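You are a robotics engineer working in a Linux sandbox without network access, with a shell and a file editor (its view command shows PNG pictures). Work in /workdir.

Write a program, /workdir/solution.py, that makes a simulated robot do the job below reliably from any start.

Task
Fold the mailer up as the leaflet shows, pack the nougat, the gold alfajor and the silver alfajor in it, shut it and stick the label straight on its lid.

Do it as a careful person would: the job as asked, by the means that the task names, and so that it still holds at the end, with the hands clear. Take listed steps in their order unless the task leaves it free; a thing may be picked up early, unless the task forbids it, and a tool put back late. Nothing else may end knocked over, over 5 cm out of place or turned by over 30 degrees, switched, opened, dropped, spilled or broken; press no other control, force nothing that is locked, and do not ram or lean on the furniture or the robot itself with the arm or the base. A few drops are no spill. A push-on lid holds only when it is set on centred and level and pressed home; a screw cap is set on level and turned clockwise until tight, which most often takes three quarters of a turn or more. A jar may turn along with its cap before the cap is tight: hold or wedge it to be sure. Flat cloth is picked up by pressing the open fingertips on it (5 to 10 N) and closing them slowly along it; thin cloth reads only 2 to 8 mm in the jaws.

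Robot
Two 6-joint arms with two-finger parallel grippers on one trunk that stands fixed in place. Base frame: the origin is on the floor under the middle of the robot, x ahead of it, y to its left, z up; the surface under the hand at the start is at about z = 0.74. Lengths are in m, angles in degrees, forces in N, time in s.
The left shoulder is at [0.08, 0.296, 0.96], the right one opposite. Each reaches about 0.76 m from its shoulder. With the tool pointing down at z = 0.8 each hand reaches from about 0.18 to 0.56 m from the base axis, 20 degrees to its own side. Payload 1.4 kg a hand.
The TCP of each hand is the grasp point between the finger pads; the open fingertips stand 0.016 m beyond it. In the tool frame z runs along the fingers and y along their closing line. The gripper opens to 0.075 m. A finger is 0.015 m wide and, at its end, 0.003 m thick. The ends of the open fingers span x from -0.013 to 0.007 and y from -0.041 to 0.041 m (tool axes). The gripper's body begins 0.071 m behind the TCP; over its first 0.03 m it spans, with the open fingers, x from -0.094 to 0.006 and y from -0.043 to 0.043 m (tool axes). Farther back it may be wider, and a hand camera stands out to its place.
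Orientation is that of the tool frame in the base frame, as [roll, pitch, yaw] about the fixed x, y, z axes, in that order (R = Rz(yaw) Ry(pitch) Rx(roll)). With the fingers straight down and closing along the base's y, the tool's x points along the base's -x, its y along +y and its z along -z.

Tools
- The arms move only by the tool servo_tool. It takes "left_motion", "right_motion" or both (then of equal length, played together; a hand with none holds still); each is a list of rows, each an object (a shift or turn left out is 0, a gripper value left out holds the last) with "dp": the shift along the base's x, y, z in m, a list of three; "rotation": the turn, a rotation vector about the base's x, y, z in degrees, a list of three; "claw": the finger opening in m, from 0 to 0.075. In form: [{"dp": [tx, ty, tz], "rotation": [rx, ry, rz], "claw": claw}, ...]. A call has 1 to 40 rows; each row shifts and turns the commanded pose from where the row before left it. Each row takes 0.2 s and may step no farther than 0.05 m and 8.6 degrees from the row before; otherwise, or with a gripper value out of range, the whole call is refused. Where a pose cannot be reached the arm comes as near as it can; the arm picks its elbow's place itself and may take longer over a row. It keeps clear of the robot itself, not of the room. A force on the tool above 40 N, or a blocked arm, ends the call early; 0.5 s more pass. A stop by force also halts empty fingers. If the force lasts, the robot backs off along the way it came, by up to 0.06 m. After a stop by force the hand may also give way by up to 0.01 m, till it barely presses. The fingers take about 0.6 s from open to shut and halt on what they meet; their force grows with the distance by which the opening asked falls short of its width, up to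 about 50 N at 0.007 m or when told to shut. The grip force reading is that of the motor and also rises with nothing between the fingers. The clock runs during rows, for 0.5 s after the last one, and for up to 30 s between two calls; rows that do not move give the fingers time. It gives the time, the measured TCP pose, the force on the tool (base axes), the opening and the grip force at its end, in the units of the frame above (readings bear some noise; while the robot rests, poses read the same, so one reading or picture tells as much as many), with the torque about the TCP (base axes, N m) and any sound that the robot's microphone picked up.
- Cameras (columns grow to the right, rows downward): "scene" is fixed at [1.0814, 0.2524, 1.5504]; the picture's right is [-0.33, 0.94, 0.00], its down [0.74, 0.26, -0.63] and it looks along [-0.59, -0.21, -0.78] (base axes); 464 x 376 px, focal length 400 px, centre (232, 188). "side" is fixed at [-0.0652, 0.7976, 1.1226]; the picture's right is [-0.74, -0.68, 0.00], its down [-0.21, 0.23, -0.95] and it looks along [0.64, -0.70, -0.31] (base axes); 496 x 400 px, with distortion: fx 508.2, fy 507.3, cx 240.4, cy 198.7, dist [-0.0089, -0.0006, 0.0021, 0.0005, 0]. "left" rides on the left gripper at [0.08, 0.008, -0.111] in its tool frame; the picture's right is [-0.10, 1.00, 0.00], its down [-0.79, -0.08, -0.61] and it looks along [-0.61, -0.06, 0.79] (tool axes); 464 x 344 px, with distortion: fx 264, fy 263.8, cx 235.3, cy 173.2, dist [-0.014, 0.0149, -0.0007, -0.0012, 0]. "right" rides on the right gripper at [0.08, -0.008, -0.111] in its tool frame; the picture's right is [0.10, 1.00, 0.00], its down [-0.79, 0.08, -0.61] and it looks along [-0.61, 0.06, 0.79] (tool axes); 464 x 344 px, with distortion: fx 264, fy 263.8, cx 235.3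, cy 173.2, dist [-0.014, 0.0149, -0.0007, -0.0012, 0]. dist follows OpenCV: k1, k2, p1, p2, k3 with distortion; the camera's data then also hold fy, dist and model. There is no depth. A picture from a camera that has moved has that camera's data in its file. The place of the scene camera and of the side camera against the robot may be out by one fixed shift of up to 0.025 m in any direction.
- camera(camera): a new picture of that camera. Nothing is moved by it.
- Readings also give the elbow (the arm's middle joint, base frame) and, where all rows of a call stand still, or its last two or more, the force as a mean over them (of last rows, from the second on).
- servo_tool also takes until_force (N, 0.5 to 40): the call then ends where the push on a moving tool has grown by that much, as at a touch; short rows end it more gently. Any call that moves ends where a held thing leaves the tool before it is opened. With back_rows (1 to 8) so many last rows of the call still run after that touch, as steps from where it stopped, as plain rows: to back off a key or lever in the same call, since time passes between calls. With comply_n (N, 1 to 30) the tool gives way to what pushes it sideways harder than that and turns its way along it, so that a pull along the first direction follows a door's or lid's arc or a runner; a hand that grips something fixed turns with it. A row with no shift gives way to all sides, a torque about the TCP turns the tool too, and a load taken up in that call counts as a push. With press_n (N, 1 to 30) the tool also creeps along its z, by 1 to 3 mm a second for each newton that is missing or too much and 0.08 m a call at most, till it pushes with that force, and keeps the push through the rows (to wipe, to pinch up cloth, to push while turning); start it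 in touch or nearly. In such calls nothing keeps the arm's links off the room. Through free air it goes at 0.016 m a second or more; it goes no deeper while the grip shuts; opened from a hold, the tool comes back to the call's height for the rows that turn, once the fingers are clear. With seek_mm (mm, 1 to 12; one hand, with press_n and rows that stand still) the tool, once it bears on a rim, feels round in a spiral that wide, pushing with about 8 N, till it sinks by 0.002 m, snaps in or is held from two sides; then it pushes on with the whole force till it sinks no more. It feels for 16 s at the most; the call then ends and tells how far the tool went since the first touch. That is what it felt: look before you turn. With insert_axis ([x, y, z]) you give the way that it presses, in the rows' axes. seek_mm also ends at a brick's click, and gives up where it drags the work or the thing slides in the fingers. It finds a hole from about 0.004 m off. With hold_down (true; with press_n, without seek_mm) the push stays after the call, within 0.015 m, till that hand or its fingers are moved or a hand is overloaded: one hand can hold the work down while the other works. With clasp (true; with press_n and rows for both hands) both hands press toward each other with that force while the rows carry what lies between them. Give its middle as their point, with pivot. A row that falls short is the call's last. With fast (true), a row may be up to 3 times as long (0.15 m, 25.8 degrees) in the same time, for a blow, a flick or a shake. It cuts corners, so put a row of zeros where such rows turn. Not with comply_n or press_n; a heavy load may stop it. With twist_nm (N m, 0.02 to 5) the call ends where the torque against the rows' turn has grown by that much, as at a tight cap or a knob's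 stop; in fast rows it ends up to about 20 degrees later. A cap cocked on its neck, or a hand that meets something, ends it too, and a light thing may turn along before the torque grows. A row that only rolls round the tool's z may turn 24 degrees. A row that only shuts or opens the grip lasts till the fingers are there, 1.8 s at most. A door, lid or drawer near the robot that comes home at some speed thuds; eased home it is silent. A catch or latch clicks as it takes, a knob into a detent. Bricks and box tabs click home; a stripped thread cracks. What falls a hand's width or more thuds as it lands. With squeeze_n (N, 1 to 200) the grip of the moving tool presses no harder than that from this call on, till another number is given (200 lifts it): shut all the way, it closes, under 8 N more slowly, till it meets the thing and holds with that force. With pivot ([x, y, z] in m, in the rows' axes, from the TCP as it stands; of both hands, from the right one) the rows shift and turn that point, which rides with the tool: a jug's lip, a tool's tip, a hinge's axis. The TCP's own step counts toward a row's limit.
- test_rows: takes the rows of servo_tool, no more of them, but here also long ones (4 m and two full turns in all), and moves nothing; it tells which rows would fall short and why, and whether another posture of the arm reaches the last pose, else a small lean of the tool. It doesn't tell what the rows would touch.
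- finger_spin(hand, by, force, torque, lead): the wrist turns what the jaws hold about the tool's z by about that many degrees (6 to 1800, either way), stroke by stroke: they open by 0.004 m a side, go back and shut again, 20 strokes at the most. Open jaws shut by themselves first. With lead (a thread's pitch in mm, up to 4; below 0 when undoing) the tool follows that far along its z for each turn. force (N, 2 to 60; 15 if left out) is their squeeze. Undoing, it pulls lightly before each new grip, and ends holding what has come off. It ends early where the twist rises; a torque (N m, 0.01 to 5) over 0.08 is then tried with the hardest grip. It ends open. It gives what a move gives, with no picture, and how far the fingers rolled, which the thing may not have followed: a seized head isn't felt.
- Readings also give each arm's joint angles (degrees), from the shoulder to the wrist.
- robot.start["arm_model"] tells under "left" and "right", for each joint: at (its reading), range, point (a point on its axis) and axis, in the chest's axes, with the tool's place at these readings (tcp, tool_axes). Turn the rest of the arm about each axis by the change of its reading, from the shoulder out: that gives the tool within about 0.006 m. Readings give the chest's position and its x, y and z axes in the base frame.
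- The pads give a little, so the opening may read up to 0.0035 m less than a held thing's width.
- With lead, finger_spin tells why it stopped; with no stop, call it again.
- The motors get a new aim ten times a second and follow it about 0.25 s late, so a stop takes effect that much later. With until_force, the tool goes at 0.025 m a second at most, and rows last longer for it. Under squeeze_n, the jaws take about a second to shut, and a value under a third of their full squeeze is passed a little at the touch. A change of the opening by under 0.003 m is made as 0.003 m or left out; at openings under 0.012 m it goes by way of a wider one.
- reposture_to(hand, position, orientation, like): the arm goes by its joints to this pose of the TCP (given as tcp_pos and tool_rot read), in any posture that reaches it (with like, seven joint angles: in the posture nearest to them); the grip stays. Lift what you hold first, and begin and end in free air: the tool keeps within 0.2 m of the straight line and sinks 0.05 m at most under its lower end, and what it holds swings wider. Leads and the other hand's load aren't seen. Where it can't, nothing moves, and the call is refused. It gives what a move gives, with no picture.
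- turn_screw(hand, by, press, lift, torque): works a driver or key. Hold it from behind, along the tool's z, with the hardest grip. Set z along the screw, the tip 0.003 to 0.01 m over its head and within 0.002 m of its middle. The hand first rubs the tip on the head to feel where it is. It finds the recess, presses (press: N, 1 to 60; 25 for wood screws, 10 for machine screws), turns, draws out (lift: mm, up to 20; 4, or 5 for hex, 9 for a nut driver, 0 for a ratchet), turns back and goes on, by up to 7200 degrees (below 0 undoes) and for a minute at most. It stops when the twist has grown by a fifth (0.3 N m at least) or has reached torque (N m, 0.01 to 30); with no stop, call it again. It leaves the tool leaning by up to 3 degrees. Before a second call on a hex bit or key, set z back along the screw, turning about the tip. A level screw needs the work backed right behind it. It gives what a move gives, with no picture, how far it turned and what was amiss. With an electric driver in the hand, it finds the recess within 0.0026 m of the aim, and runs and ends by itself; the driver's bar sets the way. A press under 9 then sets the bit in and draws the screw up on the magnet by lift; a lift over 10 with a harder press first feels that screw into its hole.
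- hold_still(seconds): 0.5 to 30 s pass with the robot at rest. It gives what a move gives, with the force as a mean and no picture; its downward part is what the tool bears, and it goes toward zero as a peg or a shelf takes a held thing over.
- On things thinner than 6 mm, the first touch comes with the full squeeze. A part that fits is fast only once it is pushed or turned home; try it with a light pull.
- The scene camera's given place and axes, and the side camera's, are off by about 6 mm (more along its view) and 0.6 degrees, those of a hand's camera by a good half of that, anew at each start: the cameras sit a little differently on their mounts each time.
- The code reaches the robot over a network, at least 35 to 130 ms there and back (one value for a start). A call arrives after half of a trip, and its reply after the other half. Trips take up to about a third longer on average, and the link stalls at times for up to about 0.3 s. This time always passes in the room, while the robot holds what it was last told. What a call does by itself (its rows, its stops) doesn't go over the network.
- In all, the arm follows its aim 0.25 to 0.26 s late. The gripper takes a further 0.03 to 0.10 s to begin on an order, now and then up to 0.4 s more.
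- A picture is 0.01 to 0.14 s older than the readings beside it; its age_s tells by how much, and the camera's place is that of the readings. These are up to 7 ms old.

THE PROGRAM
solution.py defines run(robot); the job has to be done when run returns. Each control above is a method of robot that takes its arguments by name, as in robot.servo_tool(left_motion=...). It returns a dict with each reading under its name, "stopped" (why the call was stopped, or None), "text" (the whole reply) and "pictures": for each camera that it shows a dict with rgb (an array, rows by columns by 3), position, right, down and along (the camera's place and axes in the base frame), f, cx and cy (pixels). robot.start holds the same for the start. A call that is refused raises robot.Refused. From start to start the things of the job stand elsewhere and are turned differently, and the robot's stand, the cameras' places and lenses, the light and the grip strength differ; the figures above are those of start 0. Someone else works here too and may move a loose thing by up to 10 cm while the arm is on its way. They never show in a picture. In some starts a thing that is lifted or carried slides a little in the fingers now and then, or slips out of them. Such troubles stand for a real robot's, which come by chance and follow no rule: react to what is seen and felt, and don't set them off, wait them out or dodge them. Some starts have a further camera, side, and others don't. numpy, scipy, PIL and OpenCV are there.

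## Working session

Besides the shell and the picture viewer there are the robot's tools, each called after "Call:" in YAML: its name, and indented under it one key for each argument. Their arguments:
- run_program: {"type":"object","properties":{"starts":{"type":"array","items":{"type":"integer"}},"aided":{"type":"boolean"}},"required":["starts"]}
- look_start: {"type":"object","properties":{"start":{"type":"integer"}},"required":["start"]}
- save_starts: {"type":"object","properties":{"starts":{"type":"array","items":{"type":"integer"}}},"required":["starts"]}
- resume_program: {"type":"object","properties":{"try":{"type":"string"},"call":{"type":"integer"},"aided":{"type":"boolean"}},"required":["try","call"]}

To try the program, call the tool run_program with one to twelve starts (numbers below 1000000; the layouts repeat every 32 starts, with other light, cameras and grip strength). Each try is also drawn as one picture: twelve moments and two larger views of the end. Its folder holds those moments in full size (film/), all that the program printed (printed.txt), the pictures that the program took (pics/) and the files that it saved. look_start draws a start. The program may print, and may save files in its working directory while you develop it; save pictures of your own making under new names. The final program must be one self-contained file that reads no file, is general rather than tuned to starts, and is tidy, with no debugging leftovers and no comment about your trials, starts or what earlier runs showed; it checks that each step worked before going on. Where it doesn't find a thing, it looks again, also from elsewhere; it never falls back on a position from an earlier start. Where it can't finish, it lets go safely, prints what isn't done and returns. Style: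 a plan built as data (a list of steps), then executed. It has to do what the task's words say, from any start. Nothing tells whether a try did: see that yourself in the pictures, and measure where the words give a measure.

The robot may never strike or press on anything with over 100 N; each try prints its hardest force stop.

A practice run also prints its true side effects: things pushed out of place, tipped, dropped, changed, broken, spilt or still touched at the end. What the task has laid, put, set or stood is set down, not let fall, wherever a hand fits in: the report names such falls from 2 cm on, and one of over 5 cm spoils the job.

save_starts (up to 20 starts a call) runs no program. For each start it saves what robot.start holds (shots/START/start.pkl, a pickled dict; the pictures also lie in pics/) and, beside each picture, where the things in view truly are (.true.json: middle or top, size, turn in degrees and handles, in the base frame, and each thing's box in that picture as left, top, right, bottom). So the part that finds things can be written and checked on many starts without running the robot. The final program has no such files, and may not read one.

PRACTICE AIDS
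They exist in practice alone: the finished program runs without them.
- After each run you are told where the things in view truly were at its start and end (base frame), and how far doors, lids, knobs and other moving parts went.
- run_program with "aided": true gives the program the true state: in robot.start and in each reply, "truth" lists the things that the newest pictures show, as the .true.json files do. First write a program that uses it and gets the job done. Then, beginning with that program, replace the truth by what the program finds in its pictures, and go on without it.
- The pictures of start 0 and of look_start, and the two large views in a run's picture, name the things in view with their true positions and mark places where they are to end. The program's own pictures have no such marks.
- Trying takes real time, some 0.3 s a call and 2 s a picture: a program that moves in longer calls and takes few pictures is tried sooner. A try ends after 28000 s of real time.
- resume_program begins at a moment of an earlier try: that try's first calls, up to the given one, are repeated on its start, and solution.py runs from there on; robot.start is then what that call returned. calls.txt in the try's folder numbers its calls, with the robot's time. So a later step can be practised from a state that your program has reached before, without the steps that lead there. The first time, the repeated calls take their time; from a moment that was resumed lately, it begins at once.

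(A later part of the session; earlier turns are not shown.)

```bash
cd /workdir && cat src/a_geom.py src/b_model.py src/c_vision.py
```

```text
import copy
import math

import cv2
import numpy as np
from scipy.optimize import least_squares
from scipy.spatial.transform import Rotation

# ---------------------------------------------------------------- geometry

EX, EY, EZ = np.eye(3)


def vec(*a):
    return np.array(a, float)


def unit(v):
    v = np.asarray(v, float)
    return v / max(np.linalg.norm(v), 1e-12)


def skew(v):
    return np.array([[0, -v[2], v[1]], [v[2], 0, -v[0]], [-v[1], v[0], 0]])


def rot_exp(v):
    """Rotation matrix of a rotation vector in radians."""
    angle = math.sqrt(v[0] * v[0] + v[1] * v[1] + v[2] * v[2])
    if angle < 1e-12:
        return np.eye(3)
    k = skew(v) / angle
    return np.eye(3) + math.sin(angle) * k + (1 - math.cos(angle)) * (k @ k)


def rot_log(r):
    return cv2.Rodrigues(np.ascontiguousarray(r))[0].ravel() if np.trace(r) < 2.99 else \
        0.5 * vec(r[2, 1] - r[1, 2], r[0, 2] - r[2, 0], r[1, 0] - r[0, 1])


def rot(axis, degrees):
    """Rotation about an axis, or an array of them for an array of angles."""
    k, angle = skew(unit(axis)), np.radians(degrees)[..., None, None]
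    return np.eye(3) + np.sin(angle) * k + (1 - np.cos(angle)) * (k @ k)


def turned(r, v):
    return (r @ np.asarray(v, float)[..., None])[..., 0]


def pose(p=(0, 0, 0), r=np.eye(3)):
    """A pose from a place and axes, or an array of poses from arrays of them."""
    p = np.asarray(p, float)
    t = np.zeros(np.broadcast_shapes(p.shape[:-1], r.shape[:-2]) + (4, 4))
    t[..., :3, :3], t[..., :3, 3], t[..., 3, 3] = r, p, 1
    return t


def inv(t):
    return pose(-t[:3, :3].T @ t[:3, 3], t[:3, :3].T)


def apply(t, points):
    return np.asarray(points, float) @ t[:3, :3].T + t[:3, 3]


def turn_about(point, axis, degrees):
    r = rot(axis, degrees)
    return pose(point - turned(r, point), r)


def gap(a, b):
    """Shift and rotation vector that lead from pose a to pose b."""
    return np.r_[b[:3, 3] - a[:3, 3], rot_log(b[:3, :3] @ a[:3, :3].T)]


def nudge(t, d):
    return pose(t[:3, 3] + d[:3], rot_exp(d[3:]) @ t[:3, :3])


def yaw_of(t):
    return math.degrees(math.atan2(t[1, 0], t[0, 0]))


def wrap(degrees, period=360.0):
    return (degrees + period / 2) % period - period / 2


DOWN = np.diag([-1.0, 1.0, -1.0])


class Chain:
    """Kinematics of one arm, from the model that the robot gives; angles in radians."""

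    JOINTS = [0, 1, 3, 4, 5, 6]

    def __init__(self, model, chest):
        self.at = np.radians(model["at"])[self.JOINTS]
        self.low, self.high = np.radians(model["range"])[self.JOINTS].T
        self.points = np.array(model["point"])[self.JOINTS] + chest
        self.axes = np.array([unit(a) for a in np.array(model["axis"])[self.JOINTS]])
        u, _, vt = np.linalg.svd(np.array(model["tool_axes"]).T)
        self.tool = pose(np.array(model["tcp"]) + chest, u @ vt)
        wrist = self.points[5] + self.axes[5] * ((self.points[4] - self.points[5]) @ self.axes[5])
        self.wrist = apply(inv(self.tool), wrist)
        self.bones = np.linalg.norm(np.diff([*self.points[1:4], wrist], axis=0), axis=1)
        self.sense = np.where([1, 0, 0, 0, 1, 1], -self.axes[0, 2], 1)
        self.zero = np.zeros(6)
        self.zero = self.at - self.postures(self.tool)[0]

    def postures(self, tools):
        """Joint angles for an array of poses, with the places of shoulder, elbow and both wrist motors.
        Beyond the arm's reach the elbow's angle goes on falling."""
        x, y, z = np.moveaxis(tools[..., :3, :3], -1, 0)
        wrist = tools[..., :3, 3] + turned(tools[..., :3, :3], self.wrist)
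        azimuth = np.arctan2(wrist[..., 1] - self.points[0, 1], wrist[..., 0] - self.points[0, 0])
        ahead = np.stack([np.cos(azimuth), np.sin(azimuth), 0 * azimuth], -1)
        aside = np.cross(EZ, ahead)
        pitch = np.arctan2((z * ahead).sum(-1), -z[..., 2])
        along = ahead * np.sin(pitch)[..., None] - EZ * np.cos(pitch)[..., None]
        shoulder = self.points[0] * (1, 1, 0) + EZ * self.points[1, 2] + ahead * np.linalg.norm((self.points[1] - self.points[0])[:2])
        upper, fore, short = self.bones
        span = wrist - short * along - shoulder
        cosine = ((span ** 2).sum(-1) - upper ** 2 - fore ** 2) / (2 * upper * fore)
        bend = np.arccos(np.clip(cosine, -1, 1))
        rise = np.arctan2((span * ahead).sum(-1), span[..., 2]) - np.arctan2(fore * np.sin(bend), upper + fore * np.cos(bend))
        elbow = shoulder + upper * (ahead * np.sin(rise)[..., None] + EZ * np.cos(rise)[..., None])
        fifth = np.cross(along, aside)
        q = np.stack([-azimuth, rise, bend - 6 * np.maximum(cosine - 1, 0), np.pi - pitch - rise - bend,
                      np.arcsin(np.clip((z * aside).sum(-1), -1, 1)), np.arctan2(-(fifth * y).sum(-1), -(fifth * x).sum(-1))], -1)
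        return q * self.sense + self.zero, np.stack([shoulder, elbow, shoulder + span, wrist + 0.075 * fifth], -2)

    def tools(self, q):
        """The tool's poses for an array of joint angles."""
        out = self.tool
        for i in reversed(range(6)):
            out = turn_about(self.points[i], self.axes[i], np.degrees(q[..., i] - self.at[i])) @ out
        return out

    def frames(self, q):
        """Point and axis of each joint, and the tool's pose."""
        r, t = np.eye(3), np.zeros(3)
        points, axes = np.empty((6, 3)), np.empty((6, 3))
        for i in range(6):
            points[i], axes[i] = r @ self.points[i] + t, r @ self.axes[i]
            step = rot_exp(self.axes[i] * (q[i] - self.at[i]))
            t = t + r @ (self.points[i] - step @ self.points[i])
            r = r @ step
        return points, axes, pose(t, r) @ self.tool

    def forward(self, q):
        return self.frames(q)[2]

    def jacobian(self, q):
        points, axes, tool = self.frames(q)
        return np.vstack([np.cross(axes, tool[:3, 3] - points).T, axes.T]), tool

    def load(self, q):
        """The torque of the arm's own weight about each joint, in N m."""
        points, axes, tool = self.frames(q)
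        centres = [(points[1] + points[2]) / 2, (points[2] + points[3]) / 2, points[4], points[5], apply(tool, (-0.04, 0, -0.1))]
        weights = 9.81 * vec(1.47, 0.98, 0.47, 0.4, 0.7)
        torque = np.zeros(6)
        for j in range(1, 6):
            arm = weights[j - 1:] @ (centres[j - 1:] - points[j])
            torque[j] = arm[0] * axes[j, 1] - arm[1] * axes[j, 0]
        return torque

    def inverse(self, target, q, limits=(-np.inf, np.inf), rounds=40):
        """Joint angles nearest to the target pose, and what is left of the way in m."""
        weight = vec(1, 1, 1, 0.2, 0.2, 0.2)
        q = np.array(q, float)
        for _ in range(rounds):
            jac, tool = self.jacobian(q)
            error = gap(tool, target) * weight
            if np.linalg.norm(error) < 2e-5:
                break
            jac = jac * weight[:, None]
            step = np.linalg.solve(jac.T @ jac + 1e-4 * np.eye(6), jac.T @ error)
            pinned = (q + step < limits[0]) & (q <= limits[0]) | (q + step > limits[1]) & (q >= limits[1])
            if pinned.any():
                jac = jac * ~pinned
                step = np.linalg.solve(jac.T @ jac + 1e-4 * np.eye(6), jac.T @ error)
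            q = np.clip(q + step / max(1.0, np.abs(step).max() / 0.4), *limits)
            if np.abs(step).max() < 1e-5:
                break
        return q, float(np.linalg.norm(error))


# ---------------------------------------------------------------- the mailer's shape
# Its frame: origin in the middle of the base, x toward the lid, y to the left, z up.

CARD = 0.003
HALF_DEPTH, HALF_WIDTH, HEIGHT = 0.054, 0.0833, 0.0727
LID_HINGE, FLAP_HINGE = HALF_DEPTH + HEIGHT, 0.2311
SIDES = {"left": 1, "right": -1}


def blank_panels():
    """Each panel of the flat blank: parent, a point of its crease, the way it extends, outline."""

    def mirrored(half):
        return half + [(u, -v) for u, v in reversed(half) if v]

    slot = [(0.0175, 0.074), (0.0395, 0.074), (0.0395, 0.0785), (0.0175, 0.0785)]
    ear = [(0.0565, 0.080), (0.1245, 0.080), (0.1228, 0.105), (0.110, 0.1288), (0.061, 0.1288), (0.0572, 0.125)]
    inner = [(0.052, 0.1631), (0.0505, 0.2335), (0.038, 0.2335), (0.037, 0.2375), (0.020, 0.2375), (0.019, 0.2335)]
    wing = [(0.128, 0.0723), (0.226, 0.0723), (0.203, 0.135), (0.173, 0.135), (0.160, 0.126), (0.148, 0.114),
            (0.139, 0.102), (0.133, 0.090)]
    panels = {
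        "base": (None, (0, 0), (1, 0), mirrored([(-HALF_DEPTH, HALF_WIDTH), (HALF_DEPTH, HALF_WIDTH)])),
        "front": ("base", (-HALF_DEPTH, 0), (-1, 0), mirrored(
            [(-0.1155, 0), (-0.1185, 0.0078), (-0.1264, 0.011), (-0.1264, 0.080), (-HALF_DEPTH, 0.080)])),
        "back": ("base", (HALF_DEPTH, 0), (1, 0), mirrored([(HALF_DEPTH, 0.080), (LID_HINGE, 0.080)])),
        "lid": ("back", (LID_HINGE, 0), (1, 0), mirrored([(LID_HINGE, 0.0723), (FLAP_HINGE, 0.0723)])),
        "flap": ("lid", (FLAP_HINGE, 0), (1, 0), mirrored(
            [(FLAP_HINGE, 0.0665), (0.278, 0.0665), (0.288, 0.0638), (0.295, 0.0565), (0.2977, 0.0465)])),
    }
    holes = []
    for side, s in SIDES.items():
        parts = {
            "front ear": ("front", 0.080, [(-u, v) for u, v in ear]),
            "back ear": ("back", 0.080, ear),
            "outer": ("base", HALF_WIDTH, [(-0.0555, HALF_WIDTH), (0.0555, HALF_WIDTH), (0.0555, 0.1563), (-0.0555, 0.1563)]),
            "top": (side + " outer", 0.1563, [(-0.052, 0.1563), (0.052, 0.1563), (0.052, 0.1631), (-0.052, 0.1631)]),
            "inner": (side + " top", 0.1631, inner + [(-u, v) for u, v in reversed(inner)]),
            "wing": ("lid", 0.0723, wing),
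        }
        for part, (parent, crease, outline) in parts.items():
            panels[side + " " + part] = (parent, (0, s * crease), (0, s), [(u, s * v) for u, v in outline])
        holes += [[(k * u, s * v) for u, v in slot] for k in (1, -1)]
    return panels, holes


PANELS, SLOTS = blank_panels()
NAMES = list(PANELS)
INDEX = {name: i for i, name in enumerate(NAMES)}
PARENT = [INDEX.get(PANELS[n][0], -1) for n in NAMES]
OUTLINES = [np.array([corner + (0,) for corner in PANELS[n][3]], float) for n in NAMES]
CREASE_POINT = np.array([PANELS[n][1] + (0,) for n in NAMES], float)
CREASE_AXIS = np.array([np.cross(PANELS[n][2] + (0,), EZ) for n in NAMES])


def carried_by():
    """[i, j] tells whether folding crease j moves panel i."""
    table = np.zeros((len(NAMES), len(NAMES)), bool)
    for i in range(len(NAMES)):
        j = i
        while j > 0:
            table[i, j] = True
            j = PARENT[j]
    return table


CARRIED = carried_by()
MAP_ORIGIN, MAP_STEP = vec(-0.135, -0.245), 0.0005


def panel_map():
    """The flat blank as a raster of panel numbers, -1 beside it."""
    image = np.full((981, 881), 255, np.uint8)
    for value, outline in [(i, PANELS[n][3]) for i, n in enumerate(NAMES)] + [(255, s) for s in SLOTS]:
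        cv2.fillPoly(image, [np.round((np.array(outline) - MAP_ORIGIN) / MAP_STEP * 8).astype(np.int32)], value, shift=3)
    return image.astype(np.int8)


PANEL_MAP = panel_map()


def outline_samples(step=0.004):
    """Points along every panel's outline: panel number, point and outward normal in the flat blank."""
    owner, points, normals = [], [], []
    for i, outline, inward in [(i, PANELS[n][3], 1) for i, n in enumerate(NAMES)] + [(0, s, -1) for s in SLOTS]:
        corners = np.array(outline)
        following = np.roll(corners, -1, 0)
        sense = inward * np.sign(np.sum(corners[:, 0] * following[:, 1] - corners[:, 1] * following[:, 0]))
        for a, b in zip(corners, following):
            count = int(np.linalg.norm(b - a) / step)
            along = unit(b - a)
            for k in range(count):
                owner.append(i)
                points.append([*(a + (b - a) * (k + 0.5) / count), 0])
                normals.append([sense * along[1], -sense * along[0], 0])
    return np.array(owner), np.array(points), np.array(normals)


EDGE_OWNER, EDGE_POINT, EDGE_NORMAL = outline_samples()


class Mailer:
    """Where the mailer is and how far each crease is folded, in degrees."""

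    def __init__(self, frame, angles=None):
        self.frame = frame
        self.angles = np.zeros(len(NAMES)) if angles is None else np.array(angles, float)

    def __getitem__(self, name):
        return self.angles[INDEX[name]]

    def folded(self, changes):
        other = Mailer(self.frame.copy(), self.angles)
        for name, angle in changes.items():
            other.angles[INDEX[name]] = angle
        return other

    def moved(self, motion):
        return Mailer(motion @ self.frame, self.angles)

    def poses(self):
        """For each panel, the transform from the flat blank into the base frame."""
        out = [self.frame]
        for i in range(1, len(NAMES)):
            out.append(out[PARENT[i]] @ turn_about(CREASE_POINT[i], CREASE_AXIS[i], self.angles[i]))
        return np.array(out)

    def point(self, panel, u, v, w=0.0):
        return apply(self.poses()[INDEX[panel]], (u, v, w))


def cast(poses, eye, targets):
    """For rays from the eye through the targets: the first panel met (-1 for none) and how far along."""
    first, reach = np.full(len(targets), -1), np.full(len(targets), np.inf)
    for i, panel in enumerate(poses):
        origin = (eye - panel[:3, 3]) @ panel[:3, :3]
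        rays = (targets - eye) @ panel[:3, :3]
        t = -origin[2] / np.where(np.abs(rays[:, 2]) < 1e-9, 1e-9, rays[:, 2])
        cell = np.clip(np.round((origin[:2] + t[:, None] * rays[:, :2] - MAP_ORIGIN) / MAP_STEP), 0, (880, 980)).astype(int)
        hit = (PANEL_MAP[cell[:, 1], cell[:, 0]] == i) & (t > 0) & (t < reach)
        first[hit], reach[hit] = i, t[hit]
    return first, reach


# ---------------------------------------------------------------- pictures

def box_corners(xs, ys, zs):
    return [(x, y, z) for x in xs for y in ys for z in zs]


# A finger's cross sections in the tool frame: z, least x, greatest x, thickness.
FINGER_SECTIONS = [(0.016, -0.007, 0.007, 0.003), (-0.011, -0.028, 0.007, 0.007), (-0.045, -0.056, 0.008, 0.020),
                   (-0.064, -0.098, 0.008, 0.024), (-0.080, -0.098, 0.008, 0.024)]


def gripper_pieces(opening):
    """Convex pieces of a gripper in its tool frame; the last two are the camera and its boom."""
    pieces = []
    for s in (1, -1):
        rings = [box_corners((back, front), (s * opening / 2, s * (opening / 2 + thick)), (z,))
                 for z, back, front, thick in FINGER_SECTIONS]
        pieces += [a + b for a, b in zip(rings, rings[1:])]
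    pieces.append(box_corners((-0.096, 0.007), (-0.043, 0.043), (-0.071, -0.098)))
    pieces.append(box_corners((-0.096, -0.014), (-0.030, 0.030), (-0.098, -0.200)))
    pieces.append(box_corners((-0.014, 0.085), (-0.013, 0.013), (-0.118, -0.138)))
    pieces.append(box_corners((0.078, 0.112), (-0.022, 0.022), (-0.102, -0.136)))
    return [np.array(p) for p in pieces]


def sample(image, xy):
    """Bilinear samples of an image at an array (rows, columns, 2) of pixel places."""
< truncated lines 360-370 >
...cture["cx"], picture["cy"])
        self.dist = np.array(picture.get("dist", np.zeros(5)), float)
        u, _, vt = np.linalg.svd(np.array([picture["right"], picture["down"], picture["along"]]).T)
        self.given = pose(picture["position"], u @ vt)
        self.expect(self.given, np.diag([0.015] * 3 + [0.012] * 3) ** 2)
        smooth = cv2.GaussianBlur(self.rgb, (0, 0), 0.7)
        self.green = np.log((smooth[..., 1] + 8) / (smooth[..., 0] + 8))
        self.card_green = 0.53
        self.hidden = np.zeros((self.height, self.width), np.uint8)

    def expect(self, camera, covariance):
        self.prior, self.pose, self.covariance = camera, camera.copy(), covariance

    @property
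    def teal(self):
        """About 1 on the card, 0 on grey things and below 0 on wood."""
        return 1 + (self.green - np.float32(self.card_green)) / np.float32(0.5)

    def project(self, points):
        """Pixel places and depths."""
        local = (np.atleast_2d(points) - self.pose[:3, 3]) @ self.pose[:3, :3]
        depth = local[:, 2]
        x, y = np.clip(local[:, :2] / np.maximum(depth, 1e-3)[:, None], -3, 3).T
        k1, k2, p1, p2, k3 = self.dist
        r2 = np.minimum(x * x + y * y, 2.0)
        radial = 1 + r2 * (k1 + r2 * (k2 + r2 * k3))
        bent = np.c_[x * radial + 2 * p1 * x * y + p2 * (r2 + 2 * x * x), y * radial + p1 * (r2 + 2 * y * y) + 2 * p2 * x * y]
        return bent * self.focal + self.centre, depth

    def rays(self, pixels):
        """Directions in the base frame, of depth 1."""
        matrix = np.array([[self.focal[0], 0, self.centre[0]], [0, self.focal[1], self.centre[1]], [0, 0, 1]])
        flat = cv2.undistortPoints(np.asarray(pixels, float).reshape(-1, 1, 2), matrix, self.dist).reshape(-1, 2)
        return np.c_[flat, np.ones(len(flat))] @ self.pose[:3, :3].T

    def on_level(self, pixels, z):
        rays = self.rays(pixels)
        return self.pose[:3, 3] + rays * ((z - self.pose[2, 3]) / rays[:, 2])[:, None]

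    def within(self, pixels, border=0):
        return (pixels >= border).all(-1) & (pixels <= vec(self.width, self.height) - 1 - border).all(-1)

    def hide(self, corners, margin):
        """Marks what a convex body covers."""
        pixels, depth = self.project(corners)
        if depth.max() < 0.02:
            return
        near = depth > 0.01
        hull = cv2.convexHull(np.round(pixels[near]).astype(np.int32))
        cv2.fillConvexPoly(self.hidden, hull, 1)
        cv2.polylines(self.hidden, [hull], True, 1, int(np.clip(2 * margin * self.focal[0] / depth[near].mean(), 1, 80)))

    def steepness(self, points, normals):
        """How fast a pixel moves along its normal when the point moves."""
        local = (points - self.pose[:3, 3]) @ self.pose[:3, :3]
        n = normals * self.focal
        inner = np.c_[n, -(n * local[:, :2]).sum(1) / local[:, 2]] / local[:, 2:]
        return inner @ self.pose[:3, :3].T


def outline_in(view, poses):
    """The part of the mailer's silhouette that the view should show: panel, point, pixel and its outward normal."""
    turned = poses[EDGE_OWNER, :3, :3]
    points = np.einsum("nij,nj->ni", turned, EDGE_POINT) + poses[EDGE_OWNER, :3, 3]
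    outward, face = np.einsum("nij,nj->ni", turned, EDGE_NORMAL), turned[:, :, 2]
    eye = view.pose[:3, 3]
    sight = points - eye
    across = np.cross(np.cross(face, outward), sight)
    across *= (np.sign((across * outward).sum(1)) / (np.linalg.norm(across, axis=1) + 1e-12))[:, None]
    points = points + face * (np.sign((across * face).sum(1)) * CARD / 2)[:, None]
    pixels, depth = view.project(points)
    keep = view.within(pixels, 4) & (depth > 0.03)
    owner, points, pixels, depth, across, outward, face = (
        a[keep] for a in (EDGE_OWNER, points, pixels, depth, across, outward, face))
    pixel_size = (depth / view.focal[0])[:, None]
    along = view.project(points + np.cross(face, outward) * 1e-3)[0] - pixels
    normals = np.c_[-along[:, 1], along[:, 0]]
    length = np.linalg.norm(along, axis=1)
    normals /= (length + 1e-9)[:, None]
    normals *= np.sign(((view.project(points + across * 1e-3)[0] - pixels) * normals).sum(1))[:, None]
    weight = np.minimum(length * pixel_size[:, 0] / 1e-3, 1) * np.minimum(0.004 / pixel_size[:, 0] / 3, 1)
    count = len(points)
    met = cast(poses, eye, np.vstack([points + across * pixel_size * k for k in (0.7, 3.0)]))[0]
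    free = (met[:count] < 0) & (met[count:] < 0) & (weight > 0.05)
    return tuple(a[free] for a in (owner, points, pixels, normals, weight))


def find_rims(view, pixels, normals, reach):
    """How far along each normal the card really ends, and where such an end was found."""
    steps = np.arange(-reach - 3, reach + 3.01, 0.5)
    places = pixels[:, None] + steps[None, :, None] * normals[:, None]
    teal = sample(view.teal, places)
    unseen = (sample(view.hidden, places) > 0) | ~view.within(places)
    n = len(steps) - 12
    part = lambda a, k: a[:, 6 + k:6 + k + n]
    ends = (part(teal, 0) > 0.3) & (part(teal, 1) <= 0.3) & (part(teal, 5) < 0.25)
    ends &= np.maximum(part(teal, -3), part(teal, -6)) > 0.55
    ends &= ~(part(unseen, -4) | part(unseen, 0) | part(unseen, 5))
    distance = np.where(ends, np.abs(steps[6:6 + n]), np.inf)
    rows, best = np.arange(len(pixels)), distance.argmin(1)
    found = np.isfinite(distance[rows, best])
    window = best[:, None] + np.arange(13)
    colours = sample(view.rgb, places[rows[:, None], window])
    inside, outside = colours[:, 1], colours[:, 12]
    change = outside - inside
    share = ((colours - inside[:, None]) * change[:, None]).sum(2) / ((change * change).sum(1)[:, None] + 1)
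    last = 11 - np.argmax(share[:, 11::-1] < 0.5, axis=1)
    a, b = share[rows, last], share[rows, last + 1]
    offset = steps[best + last] + 0.5 * np.clip((0.5 - a) / (b - a + 1e-6), 0, 1)
    seen = ~unseen[:, len(steps) // 2 - 4:len(steps) // 2 + 6].any(1)
    return offset, found, seen


class Fit:
    """Moves a guess of the mailer and the cameras' poses until the outlines agree with the pictures."""

    def __init__(self, views, guess, shift=0.0, turn=0.0, slack=None):
        self.views, self.guess = views, guess
        self.mailer = guess.folded({})
        spread = np.zeros(len(NAMES))
        for name, degrees in (slack or {}).items():
            spread[INDEX[name]] = math.radians(degrees)
        self.spread = np.maximum(np.r_[shift, shift, math.radians(turn), spread[1:]], 1e-6)
        self.size = len(self.spread)
        self.covariance, self.agreement, self.support = None, [], np.zeros(len(NAMES))

    def drift(self):
        """How far the estimate has moved from the guess."""
        moved = gap(self.guess.frame, self.mailer.frame)
        return np.concatenate([moved[[0, 1, 5]], np.radians(self.mailer.angles - self.guess.angles)[1:]]
                              + [gap(v.prior, v.pose) for v in self.views])

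    def step(self, reach):
        poses = self.mailer.poses()
        total = self.size + 6 * len(self.views)
        prior = np.zeros((total, total))
        prior[:self.size, :self.size] = np.diag(self.spread ** -2)
        pivots = np.einsum("nij,nj->ni", poses[:, :3, :3], CREASE_POINT) + poses[:, :3, 3]
        axes = np.einsum("nij,nj->ni", poses[:, :3, :3], CREASE_AXIS)
        blocks, misses, weights = [np.zeros((0, total))], [np.zeros(0)], [np.zeros(0)]
        self.agreement, self.support = [], np.zeros(len(NAMES))
        for k, view in enumerate(self.views):
            own = slice(self.size + 6 * k, self.size + 6 * k + 6)
            prior[own, own] = np.linalg.inv(view.covariance)
            owner, points, pixels, normals, weight = outline_in(view, poses)
            if not len(points):
                self.agreement.append((0, 0))
                continue
            offset, found, seen = find_rims(view, pixels, normals, reach)
            close = found & (np.abs(offset) < 1.5)
            self.agreement.append((int(close.sum()), int((seen | close).sum())))
            np.add.at(self.support, owner[close], 1)
            owner, points, normals = owner[found], points[found], normals[found]
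            g = view.steepness(points, normals)
            rows = np.zeros((len(g), total))
            rows[:, :2] = g[:, :2]
            rows[:, 2] = np.cross(points - self.mailer.frame[:3, 3], g)[:, 2]
            lever = np.cross(axes[None], points[:, None] - pivots[None])
            rows[:, 3:self.size] = ((lever * g[:, None]).sum(2) * CARRIED[owner])[:, 1:]
            rows[:, own] = -np.c_[g, np.cross(points - view.pose[:3, 3], g)]
            blocks.append(rows)
            misses.append(offset[found])
            weights.append(weight[found])
        rows, miss, weight = np.vstack(blocks), np.concatenate(misses), np.concatenate(weights)
        scale, drift, change = max(0.7, reach / 4), self.drift(), np.zeros(total)
        for _ in range(3):
            robust = weight / (1 + ((miss - rows @ change) / scale) ** 2) / (2 * scale) ** 2
            normal = rows.T @ (rows * robust[:, None]) + prior
            change = np.linalg.solve(normal, rows.T @ (robust * miss) - prior @ drift)
        self.covariance = np.linalg.inv(normal)
        self.mailer.frame = nudge(self.mailer.frame, vec(change[0], change[1], 0, 0, 0, change[2]))
        self.mailer.angles[1:] += np.degrees(change[3:self.size])
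        for k, view in enumerate(self.views):
            view.pose = nudge(view.pose, change[self.size + 6 * k:self.size + 6 * k + 6])

    def run(self, reach=24):
        for r in (40, 40, 32, 24, 24, 16, 16, 12, 8, 8, 5, 5, 3, 3, 3):
            if r <= reach:
                self.step(r)
        return self

    def doubt(self, name):
        """Standard deviation of a crease's angle, in degrees."""
        return math.degrees(math.sqrt(self.covariance[2 + INDEX[name], 2 + INDEX[name]]))


def mismatch(views, mailer):
    """The area in m2 in which the views and the mailer's shape disagree on whether there is card."""
    area, poses = 0.0, mailer.poses()
    for view in views:
        drawn = np.zeros((view.height, view.width), np.uint8)
        for panel, outline in zip(poses, OUTLINES):
            pixels, depth = view.project(apply(panel, outline))
            if depth.min() > 0.02:
                cv2.fillPoly(drawn, [np.round(pixels * 4).astype(np.int32)], 1, shift=2)
        teal, seen = view.teal, view.hidden == 0
        wrong = (seen & (drawn > 0) & (teal < 0.15)).sum() + (seen & (drawn == 0) & (teal > 0.6)).sum()
        area += wrong * (np.linalg.norm(view.pose[:3, 3] - mailer.frame[:3, 3]) / view.focal[0]) ** 2
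    return area


FINGER_CONTOUR = np.array([(0.008, 0.0236, -0.055), (0.0066, 0.007, -0.0112), (0.0067, 0.0022, 0.0146),
                           (0.0067, -0.0004, 0.0146), (-0.0068, -0.0003, 0.0146), (-0.056, 0.0018, -0.045)])


def mount_from_fingers(views, nominal, opening):
    """The camera's true pose in the tool frame, from where its own fingers show in these views."""
    points, tangents = [], []
    for s in (1, -1):
        corners = FINGER_CONTOUR * (1, s, 1) + (0, s * opening / 2, 0)
        for a, b, count in zip(corners, corners[1:], (12, 8, 3, 5, 12)):
            points += [a + (b - a) * (k + 0.5) / count for k in range(count)]
            tangents += [unit(b - a)] * count
    points, tangents = np.array(points), np.array(tangents)
    slopes = [[cv2.Sobel(np.log(v.rgb + 8), cv2.CV_32F, *d) for d in ((1, 0), (0, 1))] for v in views]
    lens = copy.copy(views[0])
    spread = vec(0.0022, 0.0022, 0.004, 0.003, 0.003, 0.003)

    def pixels(x, at=points):
        lens.pose = nominal @ pose(x[:3], rot_exp(x[3:]))
        return lens.project(at)[0]

    def contrast(places, normals):
        return sum(np.sqrt(np.linalg.norm(sample(gx, places) * normals[..., :1] + sample(gy, places) * normals[..., 1:], axis=2))
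                   for gx, gy in slopes)

    x = np.zeros(6)
    start = pixels(x)
    along = pixels(x, points + tangents * 1e-4) - start
    normals = np.c_[-along[:, 1], along[:, 0]] / np.linalg.norm(along, axis=1)[:, None]
    shifts = np.stack(np.meshgrid(*[np.arange(-20, 21.0)] * 2), -1).reshape(-1, 2)
    goal = np.vstack([start[part] + shifts[contrast(start[part] + shifts[:, None], normals[None, part]).sum(1).argmax()]
                      for part in (slice(0, 40), slice(40, 80))])
    x = least_squares(lambda x: np.r_[(pixels(x) - goal).ravel() / 4, x / spread], x).x
    for reach in (3, 2, 2):
        steps = np.arange(-reach, reach + 0.01, 0.25)
        now = pixels(x)
        strength = contrast(now[:, None] + steps[None, :, None] * normals[:, None], normals[:, None]) ** 2
        weight = np.maximum(strength - 0.6 * strength.max(1, keepdims=True), 0)
        weight *= np.abs(steps - steps[strength.argmax(1)][:, None]) < 1.6
        goal = now + normals * ((weight * steps).sum(1) / (weight.sum(1) + 1e-9))[:, None]
        x = least_squares(lambda x: np.r_[((pixels(x) - goal) * normals).sum(1) / 0.5, x / spread], x, loss="soft_l1").x
    return nominal @ pose(x[:3], rot_exp(x[3:]))


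def card_colour(view):
    """The greenest colour that covers a good part of the view, which is the card's; None if there is none."""
    red, green, blue = view.rgb.transpose(2, 0, 1)
    likely = (green > 60) & (view.green > 0.33) & (blue < 1.3 * green) & (blue > 0.7 * green) & (view.hidden == 0)
    likely = cv2.erode(likely.astype(np.uint8), np.ones((5, 5), np.uint8)) > 0
    return float(np.percentile(view.green[likely], 55)) if likely.sum() > 800 else None


def find_blank(views, level):
    """A rough frame of the flat blank, by laying its shape over the table as the views show it."""
    cell = 0.005
    xs, ys = np.arange(-0.15, 1.15, cell), np.arange(-0.75, 0.85, cell)
    grid = np.stack(list(np.meshgrid(xs, ys, indexing="ij")) + [np.full((len(xs), len(ys)), level)], -1).reshape(-1, 3)
    votes = np.zeros((len(xs), len(ys)), np.float32)
    for view in views:
        pixels, depth = view.project(grid)
        pixels = pixels.reshape(len(xs), len(ys), 2)
        teal = sample(view.teal, pixels)
        seen = view.within(pixels) & (depth.reshape(teal.shape) > 0.05) & (sample(view.hidden, pixels) == 0)
        votes += seen * ((teal > 0.6) * 1.0 - (teal < -0.1) * 1.0).astype(np.float32)
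    half = 62
    offsets = np.stack(np.meshgrid(*[np.arange(-half, half + 1) * cell] * 2, indexing="ij"), -1)
    best = (-np.inf, None)
    for yaw in range(-180, 180, 3):
        shape = (sample((PANEL_MAP >= 0).astype(np.float32), (offsets @ rot(EZ, yaw)[:2, :2] - MAP_ORIGIN) / MAP_STEP))
        shape = 1.5 * shape - 0.5 * cv2.dilate(shape, np.ones((11, 11), np.uint8))
        _, score, _, (j, i) = cv2.minMaxLoc(cv2.matchTemplate(votes, shape, cv2.TM_CCORR))
        if score > best[0]:
            best = (score, pose((xs[i + half], ys[j + half], level), rot(EZ, yaw)))
    return best[1] if best[0] * cell ** 2 > 0.03 else None
```

```bash
cd /workdir && cat src/d_robot.py src/e_calib.py
```

```text
# ---------------------------------------------------------------- the robot

TABLE = 0.74
TIP = 0.016
FRICTION = np.radians([0.41, 0.32, 0.48, 1.0, 0.92, 0.93])
FRICTION_PER_LOAD = np.radians([0, 0.14, 0.13, 0.14, 0, 0])
SCATTER = np.radians([0.12, 0.2, 0.3, 0.3, 0.15, 0.15])
BACKLASH = np.radians([0.13, 0.10, 0.06, 0.17, 0.12, 0.14])
STIFFNESS = vec(80, 80, 80, 10, 10, 10)
ROW_TIME = 0.2


class Unfinished(Exception):
    """A step could not be done."""


class Stop:
    """A point of a hand's path: its pose, its jaw opening, the force that it exerts at a spot of the tool,
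    and what its fingers may touch. The pose may be an array of candidates."""

    def __init__(self, tool, claw=None, force=(0, 0, 0), touch=(), spot=(0, 0, TIP)):
        self.tool, self.claw, self.force, self.touch, self.spot = tool, claw, np.asarray(force, float), touch, spot

    def load(self):
        return np.r_[self.force, self.spot]

    def but(self, shift=(0, 0, 0), **changes):
        other = copy.copy(self)
        other.__dict__.update(changes)
        other.tool = pose(other.tool[..., :3, 3] + shift, other.tool[..., :3, :3])
        return other

    def carried(self, motion):
        return self.but(tool=motion @ self.tool)

    def back(self, distance):
        """Drawn back along the fingers, without force."""
        return self.but(self.tool[..., :3, 2] * -np.asarray(distance)[..., None], force=np.zeros(3))


class Hand:
    """One arm: what its motors read, where it was told to be, and where its tool truly is."""

    def __init__(self, name, start):
        self.name, self.side = name, SIDES[name]
        self.chain = Chain(start["arm_model"][name], np.array(start["chest position"]))
        self.offset = np.zeros(6)
        self.lean = np.zeros(6)
        self.habit = np.tile([1.0, 0.0], (6, 1))
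        self.habit_doubt = np.tile(np.diag([0.15, math.radians(0.25)]) ** 2, (6, 1, 1))
        self.calibrated, self.carries, self.grip = False, None, None
        self.read(start)
        self.aim = self.reading.copy()
        self.goal = self.tool()
        self.claw, self.load, self.touch = self.opening, np.zeros(6), ()
        self.mount = self.nominal_mount = inv(self.reading) @ View(start["pictures"][name]).given

    def read(self, reply):
        name = self.name
        turn = Rotation.from_euler("xyz", reply[name + "_tool_rot"], degrees=True).as_matrix()
        self.reading = pose(reply[name + "_tcp_pos"], turn)
        self.motor = self.chain.inverse(self.reading, np.radians(reply[name + "_joint angles"])[Chain.JOINTS], rounds=3)[0]
        self.opening, self.squeeze = float(reply[name + "_grip_width"]), float(reply[name + "_grip_force"])
        self.wrench = np.r_[reply[name + "_contact_force"], reply[name + "_torque"]]

    def joints(self):
        return self.motor + self.offset - BACKLASH * self.lean

    def tool(self):
        return self.chain.forward(self.joints())

    def limits(self, spare=0.0):
        low = self.chain.low + self.offset + 0.035
        low[2] = max(low[2], math.radians(21))
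        return low + spare, self.chain.high + self.offset - 0.035 - spare

    def solve(self, target, seed=None, spare=0.0):
        """True joint angles for a pose, and by how much it is missed; spare keeps them off their limits."""
        limits = self.limits(spare)
        return self.chain.inverse(target, np.clip(self.chain.postures(target)[0], *limits) if seed is None else seed, limits)

    def band(self, q):
        return FRICTION + FRICTION_PER_LOAD * np.abs(self.chain.load(q))

    def lead(self, q, lean):
        """How far a command has to be ahead of the motors to keep them going that way."""
        return self.habit[:, 0] * self.band(q) * lean + self.habit[:, 1]

    def asked(self):
        return self.chain.inverse(self.aim, self.motor)[0]

    def learn(self, moved):
        """Adapts the friction's size and bias to how far the joints trail after a move through free air."""
        miss = self.asked() - self.motor - self.lead(self.motor, self.lean)
        for j, band in enumerate(self.band(self.motor)):
            if moved[j] and abs(miss[j]) < 0.02:
                slope = vec(band * self.lean[j], 1)
                spread = self.habit_doubt[j] @ slope
                gain = spread / (slope @ spread + SCATTER[j] ** 2)
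                self.habit[j] += gain * miss[j]
                self.habit_doubt[j] -= 0.9 * np.outer(gain, spread)

    def held(self):
        """The stop at which the hand was last told to stay."""
        return Stop(self.goal, self.claw, self.load[:3], self.touch, self.load[3:])

    def command(self, q, lean, load):
        """The pose to ask for, so that the joints rest at q when they come from the side of lean and exert the load."""
        jac, tool = self.chain.jacobian(q)
        torques = jac.T @ np.r_[load[:3], np.cross(tool[:3, :3] @ load[3:], load[:3])]
        wanted = q - self.offset + BACKLASH * lean + self.lead(q, lean) + torques / STIFFNESS
        return self.chain.forward(np.clip(wanted, self.chain.low + 0.006, self.chain.high - 0.006))

    def push(self):
        """The force that the tool exerts, as far as the joints' lag shows it while they move."""
        torque = STIFFNESS * (self.asked() - self.motor - self.lead(self.motor, self.lean))
        weight = 1 / (STIFFNESS * SCATTER)
        return np.linalg.lstsq(self.chain.jacobian(self.motor)[0][:3].T * weight[:, None], torque * weight, rcond=None)[0]


def between(a, b, share):
    return nudge(a, gap(a, b) * share)


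class Rig:
    """Moves the hands along paths of true tool poses and takes pictures whose poses are corrected."""

    def __init__(self, robot):
        self.robot = robot
        self.hands = {name: Hand(name, robot.start) for name in SIDES}
        self.left, self.right = self.hands["left"], self.hands["right"]
        self.fixed = [name for name in ("scene", "side") if name in robot.start["pictures"]]
        self.fixed_pose = {}
        self.card_green = {}
        self.reply, self.clicks = robot.start, 0

    def take(self, reply):
        self.reply = reply
        self.clicks += sum(line.count("click") for line in reply["text"].split("\n") if line.startswith("heard"))
        for hand in self.hands.values():
            hand.read(reply)
        return reply

    def play(self, commands, claws=None, **options):
        """Sends commanded poses, one a row, as many for each hand. Tells whether all rows ran."""
        rows = {hand: [] for hand in commands}
        last = {hand: hand.aim for hand in commands}
        for k in range(len(next(iter(commands.values())))):
            steps = {hand: gap(last[hand], poses[k]) for hand, poses in commands.items()}
            parts = int(max(max(np.linalg.norm(d[:3]) / 0.048, np.linalg.norm(d[3:]) / 0.145) for d in steps.values())) + 1
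            for hand, d in steps.items():
                for _ in range(parts):
                    row = {"dp": (d[:3] / parts).tolist(), "rotation": np.degrees(d[3:] / parts).tolist()}
                    if claws and hand in claws:
                        hand.claw = row["claw"] = float(np.clip(claws[hand][k], 0, 0.075))
                    rows[hand].append(row)
                last[hand] = commands[hand][k]
        count = len(next(iter(rows.values())))
        for first in range(0, count, 40):
            motions = {hand.name + "_motion": part[first:first + 40] for hand, part in rows.items()}
            reply = self.take(self.robot.servo_tool(**motions, **options))
            if reply["stopped"] or "out of reach" in reply["text"]:
                trace("cut short", reply["stopped"], [line for line in reply["text"].split("\n") if "reach" in line])  #dev
                self.recover(commands)
                return False
        for hand in commands:
            hand.aim = last[hand]
        return True

    def anchor(self, hand):
        """Commands the pose where the hand is, so that its aim is known again."""
        hand.aim, hand.goal, hand.load = hand.reading.copy(), hand.tool(), np.zeros(6)
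        turn = Rotation.from_matrix(hand.aim[:3, :3]).as_euler("xyz", degrees=True)
        try:
            self.take(self.robot.reposture_to(hand=hand.name, position=hand.aim[:3, 3].tolist(), orientation=turn.tolist()))
        except self.robot.Refused:
            trace("anchor refused")  #dev
            pass

    def recover(self, moved):
        """A call that ends early resets the aims of both hands. A hand that was only bearing down takes up its load again."""
        for hand in self.hands.values():
            held = hand.held()
            self.anchor(hand)
            if hand not in moved and held.force.any():
                self.move({hand: held}, 0.05, jaws=False)

    def follow(self, tracks, rest=1, jaws=True, **options):
        """Runs tracks of rows (true joint angles, opening, load), leading each joint by its friction."""
        commands, claws = {}, {}
        for hand, track in tracks.items():
            track = track + track[-1:] * rest
            lean, before, commands[hand] = hand.lean.copy(), hand.joints(), []
            for q, _, load in track:
                moving = np.abs(q - before) > 0.002
                lean = np.where(moving, np.sign(q - before), lean)
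                before = np.where(moving, q, before)
                commands[hand].append(hand.command(q, lean, load))
            claws[hand] = [claw for _, claw, _ in track]
            hand.lean, hand.goal, hand.load = lean, hand.chain.forward(track[-1][0]), track[-1][2]
        return self.play(commands, claws if jaws else None, **options)

    def move(self, paths, speed=0.12, free=False, **options):
        """Takes each hand through its stops: on straight lines, or by its joints where free."""
        paths = {hand: path if isinstance(path, list) else [path] for hand, path in paths.items()}
        legs = max(len(path) for path in paths.values())
        tracks = {hand: [] for hand in paths}
        at = {}
        for hand in paths:
            begin = hand.held() if hand.load[:3].any() else Stop(hand.tool(), hand.claw)
            at[hand] = (begin, hand.solve(begin.tool, hand.joints())[0])
        for leg in range(legs):
            ends, count = {}, 1
            for hand, path in paths.items():
                (begin, q), end = at[hand], path[min(leg, len(path) - 1)]
                q_end, miss = hand.solve(end.tool, None if free else q)
                if miss > 0.002:  #dev
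                    trace("miss", hand.name, round(miss, 4), np.degrees(q_end).round())  #dev
                ends[hand] = (end.but(claw=begin.claw if end.claw is None else end.claw), q_end)
                way = gap(begin.tool, end.tool)
                way = max(np.linalg.norm(way[:3]), 0.2 * np.linalg.norm(way[3:]), 0.2 * np.abs(q_end - q).max())
                count = max(count, math.ceil(way / (speed * ROW_TIME)), math.ceil(np.linalg.norm(end.force - begin.force) / 4))
            shares = np.arange(1, count + 1) / count
            if leg == legs - 1 and speed > 0.05:
                shares = np.r_[shares[:-1], 1 - 0.45 / count, 1 - 0.12 / count, 1]
            for hand in paths:
                (begin, q), (end, q_end) = at[hand], ends[hand]
                for share in shares:
                    q = at[hand][1] + (q_end - at[hand][1]) * share if free else hand.solve(between(begin.tool, end.tool, share), q)[0]
                    tracks[hand].append((q, begin.claw + (end.claw - begin.claw) * share, begin.load() + (end.load() - begin.load()) * share))
                at[hand] = (end, q)
        for hand, path in paths.items():
            hand.touch = path[-1].touch
        done = self.follow(tracks, **options)
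        if done and free:
            for hand, track in tracks.items():
                hand.learn(np.abs(track[-1][0] - track[-6:][0][0]) > 0.03)
        return done

    def insist(self, paths, speed, **options):
        """A move that is taken up again if it was cut short."""
        return self.move(paths, speed, **options) or self.move(paths, speed, **options)

    def grip(self, hand, opening, **options):
        """Moves the jaws alone."""
        self.play({hand: [hand.aim] * 3}, {hand: [opening] * 3}, **options)

    def wait(self, seconds):
        self.take(self.robot.hold_still(seconds=seconds))

    def settle(self, hands, within=0.001, tries=3):
        """Corrects what friction has left between the hands and their goals."""
        for _ in range(tries):
            off = [h for h in hands if np.linalg.norm(gap(h.tool(), h.goal)[:3]) > within]
            if not off:
                return
            commands = {}
            for hand in off:
                error = hand.solve(hand.goal, hand.joints())[0] - hand.joints()
                wrong = np.abs(error) > 0.0015
                turning = wrong & (error * hand.lean <= 0)
                hand.lean = np.where(turning, np.sign(error), hand.lean)
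                lead, needed = hand.asked() - hand.motor, hand.lead(hand.motor, hand.lean)
                lead = np.where(turning, needed + 2 * BACKLASH * hand.lean, np.where(wrong, (lead + needed) / 2, lead))
                wanted = np.clip(hand.motor + lead + error * wrong, hand.chain.low + 0.006, hand.chain.high - 0.006)
                commands[hand] = [hand.chain.forward(wanted)] * 2
            self.play(commands)

    def view(self, name, picture=None):
        """A picture from a camera, with its best known pose and the robot marked as hiding what it covers."""
        view = View(picture or self.robot.camera(camera=name)["pictures"][name])
        own = self.hands.get(name)
        if own:
            view.motor, view.lean = own.motor.copy(), own.lean.copy()
            points, axes, tool = own.chain.frames(own.joints())
            camera = tool @ own.mount
            jac = np.vstack([np.cross(axes, camera[:3, 3] - points).T, axes.T])
            doubt = np.radians([0.12, 0.12, 0.15, 0.2, 0.2, 0.25] if own.calibrated else [1.5, 1.5, 1.5, 2, 2, 4])
            floor = [0.0005] * 3 + [0.001] * 3 if own.calibrated else [0.004] * 3 + [0.005] * 3
            view.expect(camera, jac @ np.diag(doubt ** 2) @ jac.T + np.diag(floor) ** 2)
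        elif name in self.fixed_pose:
            view.expect(*self.fixed_pose[name])
        for hand in self.hands.values():
            points, _, tool = hand.chain.frames(hand.joints())
            exact = hand.calibrated and (own or name in self.fixed_pose)
            margin = 0.003 if exact and hand is own else 0.006 if exact or hand is own else 0.015
            for piece in gripper_pieces(hand.opening)[:-3 if hand is own else None]:
                view.hide(apply(tool, piece), margin)
            if hand is not own:
                for a, b in ((1, 2), (2, 3), (3, 5), (4, 5)):
                    view.hide(np.array([points[a], points[b], points[b] + 1e-3]), 0.045)
        if name not in self.card_green and card_colour(view) is not None:
            self.card_green[name] = card_colour(view)
        view.card_green = self.card_green.get(name, view.card_green)
        view.name = name
        return view


# ---------------------------------------------------------------- getting the bearings

def facing(heading, pitch=0.0, roll=0.0):
    """Tool axes: the camera looks toward heading; pitch swings the fingers that way, roll to its left."""
    return rot(EZ, heading) @ rot(EY, np.negative(pitch)) @ rot(EX, roll) @ DOWN


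def bearing(hand, point):
    """The direction in which the hand's arm stretches to reach a point."""
    away = np.asarray(point)[:2] - hand.chain.points[0][:2]
    return math.degrees(math.atan2(away[1], away[0]))


def leaning(hand, point, heading, lean):
    """Tool axes with the fingers swung away from the arm's own shoulder."""
    toward = bearing(hand, point)
    return rot(rot(EZ, toward) @ EY, -lean) @ facing(heading)


def looking_at(point, axes, height):
    """The tool pose at that height over a point from which the hand's camera sees the point well."""
    sight = axes @ unit((-0.42, 0, 0.9))
    eye_to_tool = -axes @ vec(0.08, 0, -0.11)
    return pose(point + sight * (height - eye_to_tool[2]) / sight[2] + eye_to_tool, axes)


def parked(hand):
    return Stop(pose((0.27, hand.side * 0.36, 0.99), facing(-hand.side * 10, 12)))


def sightings(rig, hand, blank):
    """Pictures of the flat blank from several postures of one arm."""
    views = []
    for turn, lean, ahead, across, height in ((0, 5, 0.03, 0, 0.17), (50, 15, 0.0, 0.03, 0.13), (-50, 15, 0.05, 0.03, 0.13),
                                              (0, 25, 0.03, -0.02, 0.12), (0, -8, 0.0, 0.09, 0.12)):
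        point = apply(blank.frame, (ahead, hand.side * across, 0))
        for extra in range(0, 40, 5):
            target = looking_at(point, leaning(hand, point, bearing(hand, point) + turn, lean + extra), height)
            if hand.solve(target, spare=0.05)[1] < 0.001:
                break
        rig.move({hand: Stop(target, 0.075)}, 0.25, free=True)
        views.append(rig.view(hand.name))
    hand.mount = mount_from_fingers(views, hand.nominal_mount, hand.opening)
    return views


def solve_offsets(rig, seen, blank):
    """Joint offsets of both arms, camera mounts and the blank's place, from cameras located against the blank."""
    hands = list(rig.hands.values())
    spread = np.r_[np.tile(np.r_[np.radians([1.5, 1.0, 1.0, 1.5, 1.5, 3.5]), [0.0004] * 3, [0.002] * 3], 2), 0.05, 0.05, 0.0005, 0.2]

    def placed(x):
        return nudge(blank.frame, vec(x[24], x[25], x[26], 0, 0, x[27]))

    def misses(x):
        out, moved = [], placed(x) @ inv(blank.frame)
        for view, weight in seen:
            k = hands.index(rig.hands[view.name])
            own = x[12 * k:12 * k + 12]
            camera = hands[k].chain.forward(view.motor + own[:6] - BACKLASH * view.lean) @ hands[k].mount
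            out.append(weight @ gap(camera @ pose(own[6:9], rot_exp(own[9:])), moved @ view.pose))
        return np.concatenate(out + [x / spread])

    result = least_squares(misses, np.zeros(28), x_scale=spread, loss="soft_l1", f_scale=2)
    x = result.x
    trace("calibration", np.sqrt(np.mean(result.fun ** 2)).round(2), np.degrees(x[:6]).round(1), np.degrees(x[12:18]).round(1), x[24:])  #dev
    return x, placed(x), float(np.sqrt(np.mean(result.fun ** 2)))


def calibrate(rig):
    """Finds the flat blank and uses it as the measure for both arms and all cameras. Returns the blank."""
    level = TABLE + CARD / 2
    views = [rig.view(name, picture) for name, picture in rig.robot.start["pictures"].items()]
    frame = find_blank(views, level)
    blank = Fit(views, Mailer(frame), 0.03, 5).run().mailer
    seen = []
    for hand, other in ((rig.left, rig.right), (rig.right, rig.left)):
        rig.move({other: parked(other)}, 0.25, free=True)
        for view in sightings(rig, hand, blank):
            fit = Fit([view], blank).run(40)
            trace(hand.name, fit.agreement)  #dev
            agree, expected = fit.agreement[0]
            if agree > 80 and agree > 0.7 * expected:
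                floor = np.diag([0.0004] * 3 + [0.0015] * 3) ** 2
                seen.append((view, np.linalg.cholesky(np.linalg.inv(fit.covariance[-6:, -6:] + floor)).T))
    x, frame, misfit = solve_offsets(rig, seen, blank)
    for k, hand in enumerate(rig.hands.values()):
        own = x[12 * k:12 * k + 12]
        hand.offset, hand.mount, hand.calibrated = own[:6], hand.mount @ pose(own[6:9], rot_exp(own[9:])), True
    frame[2, 3] = level
    blank = Mailer(frame)
    rig.move({hand: parked(hand) for hand in rig.hands.values()}, 0.25, free=True)
    for name in rig.fixed:
        view = rig.view(name)
        fit = Fit([view], blank).run()
        trace(name, fit.agreement)  #dev
        rig.fixed_pose[name] = (view.pose, fit.covariance[-6:, -6:] * 0.3 + np.diag([0.0002] * 6) ** 2)
    return blank
```

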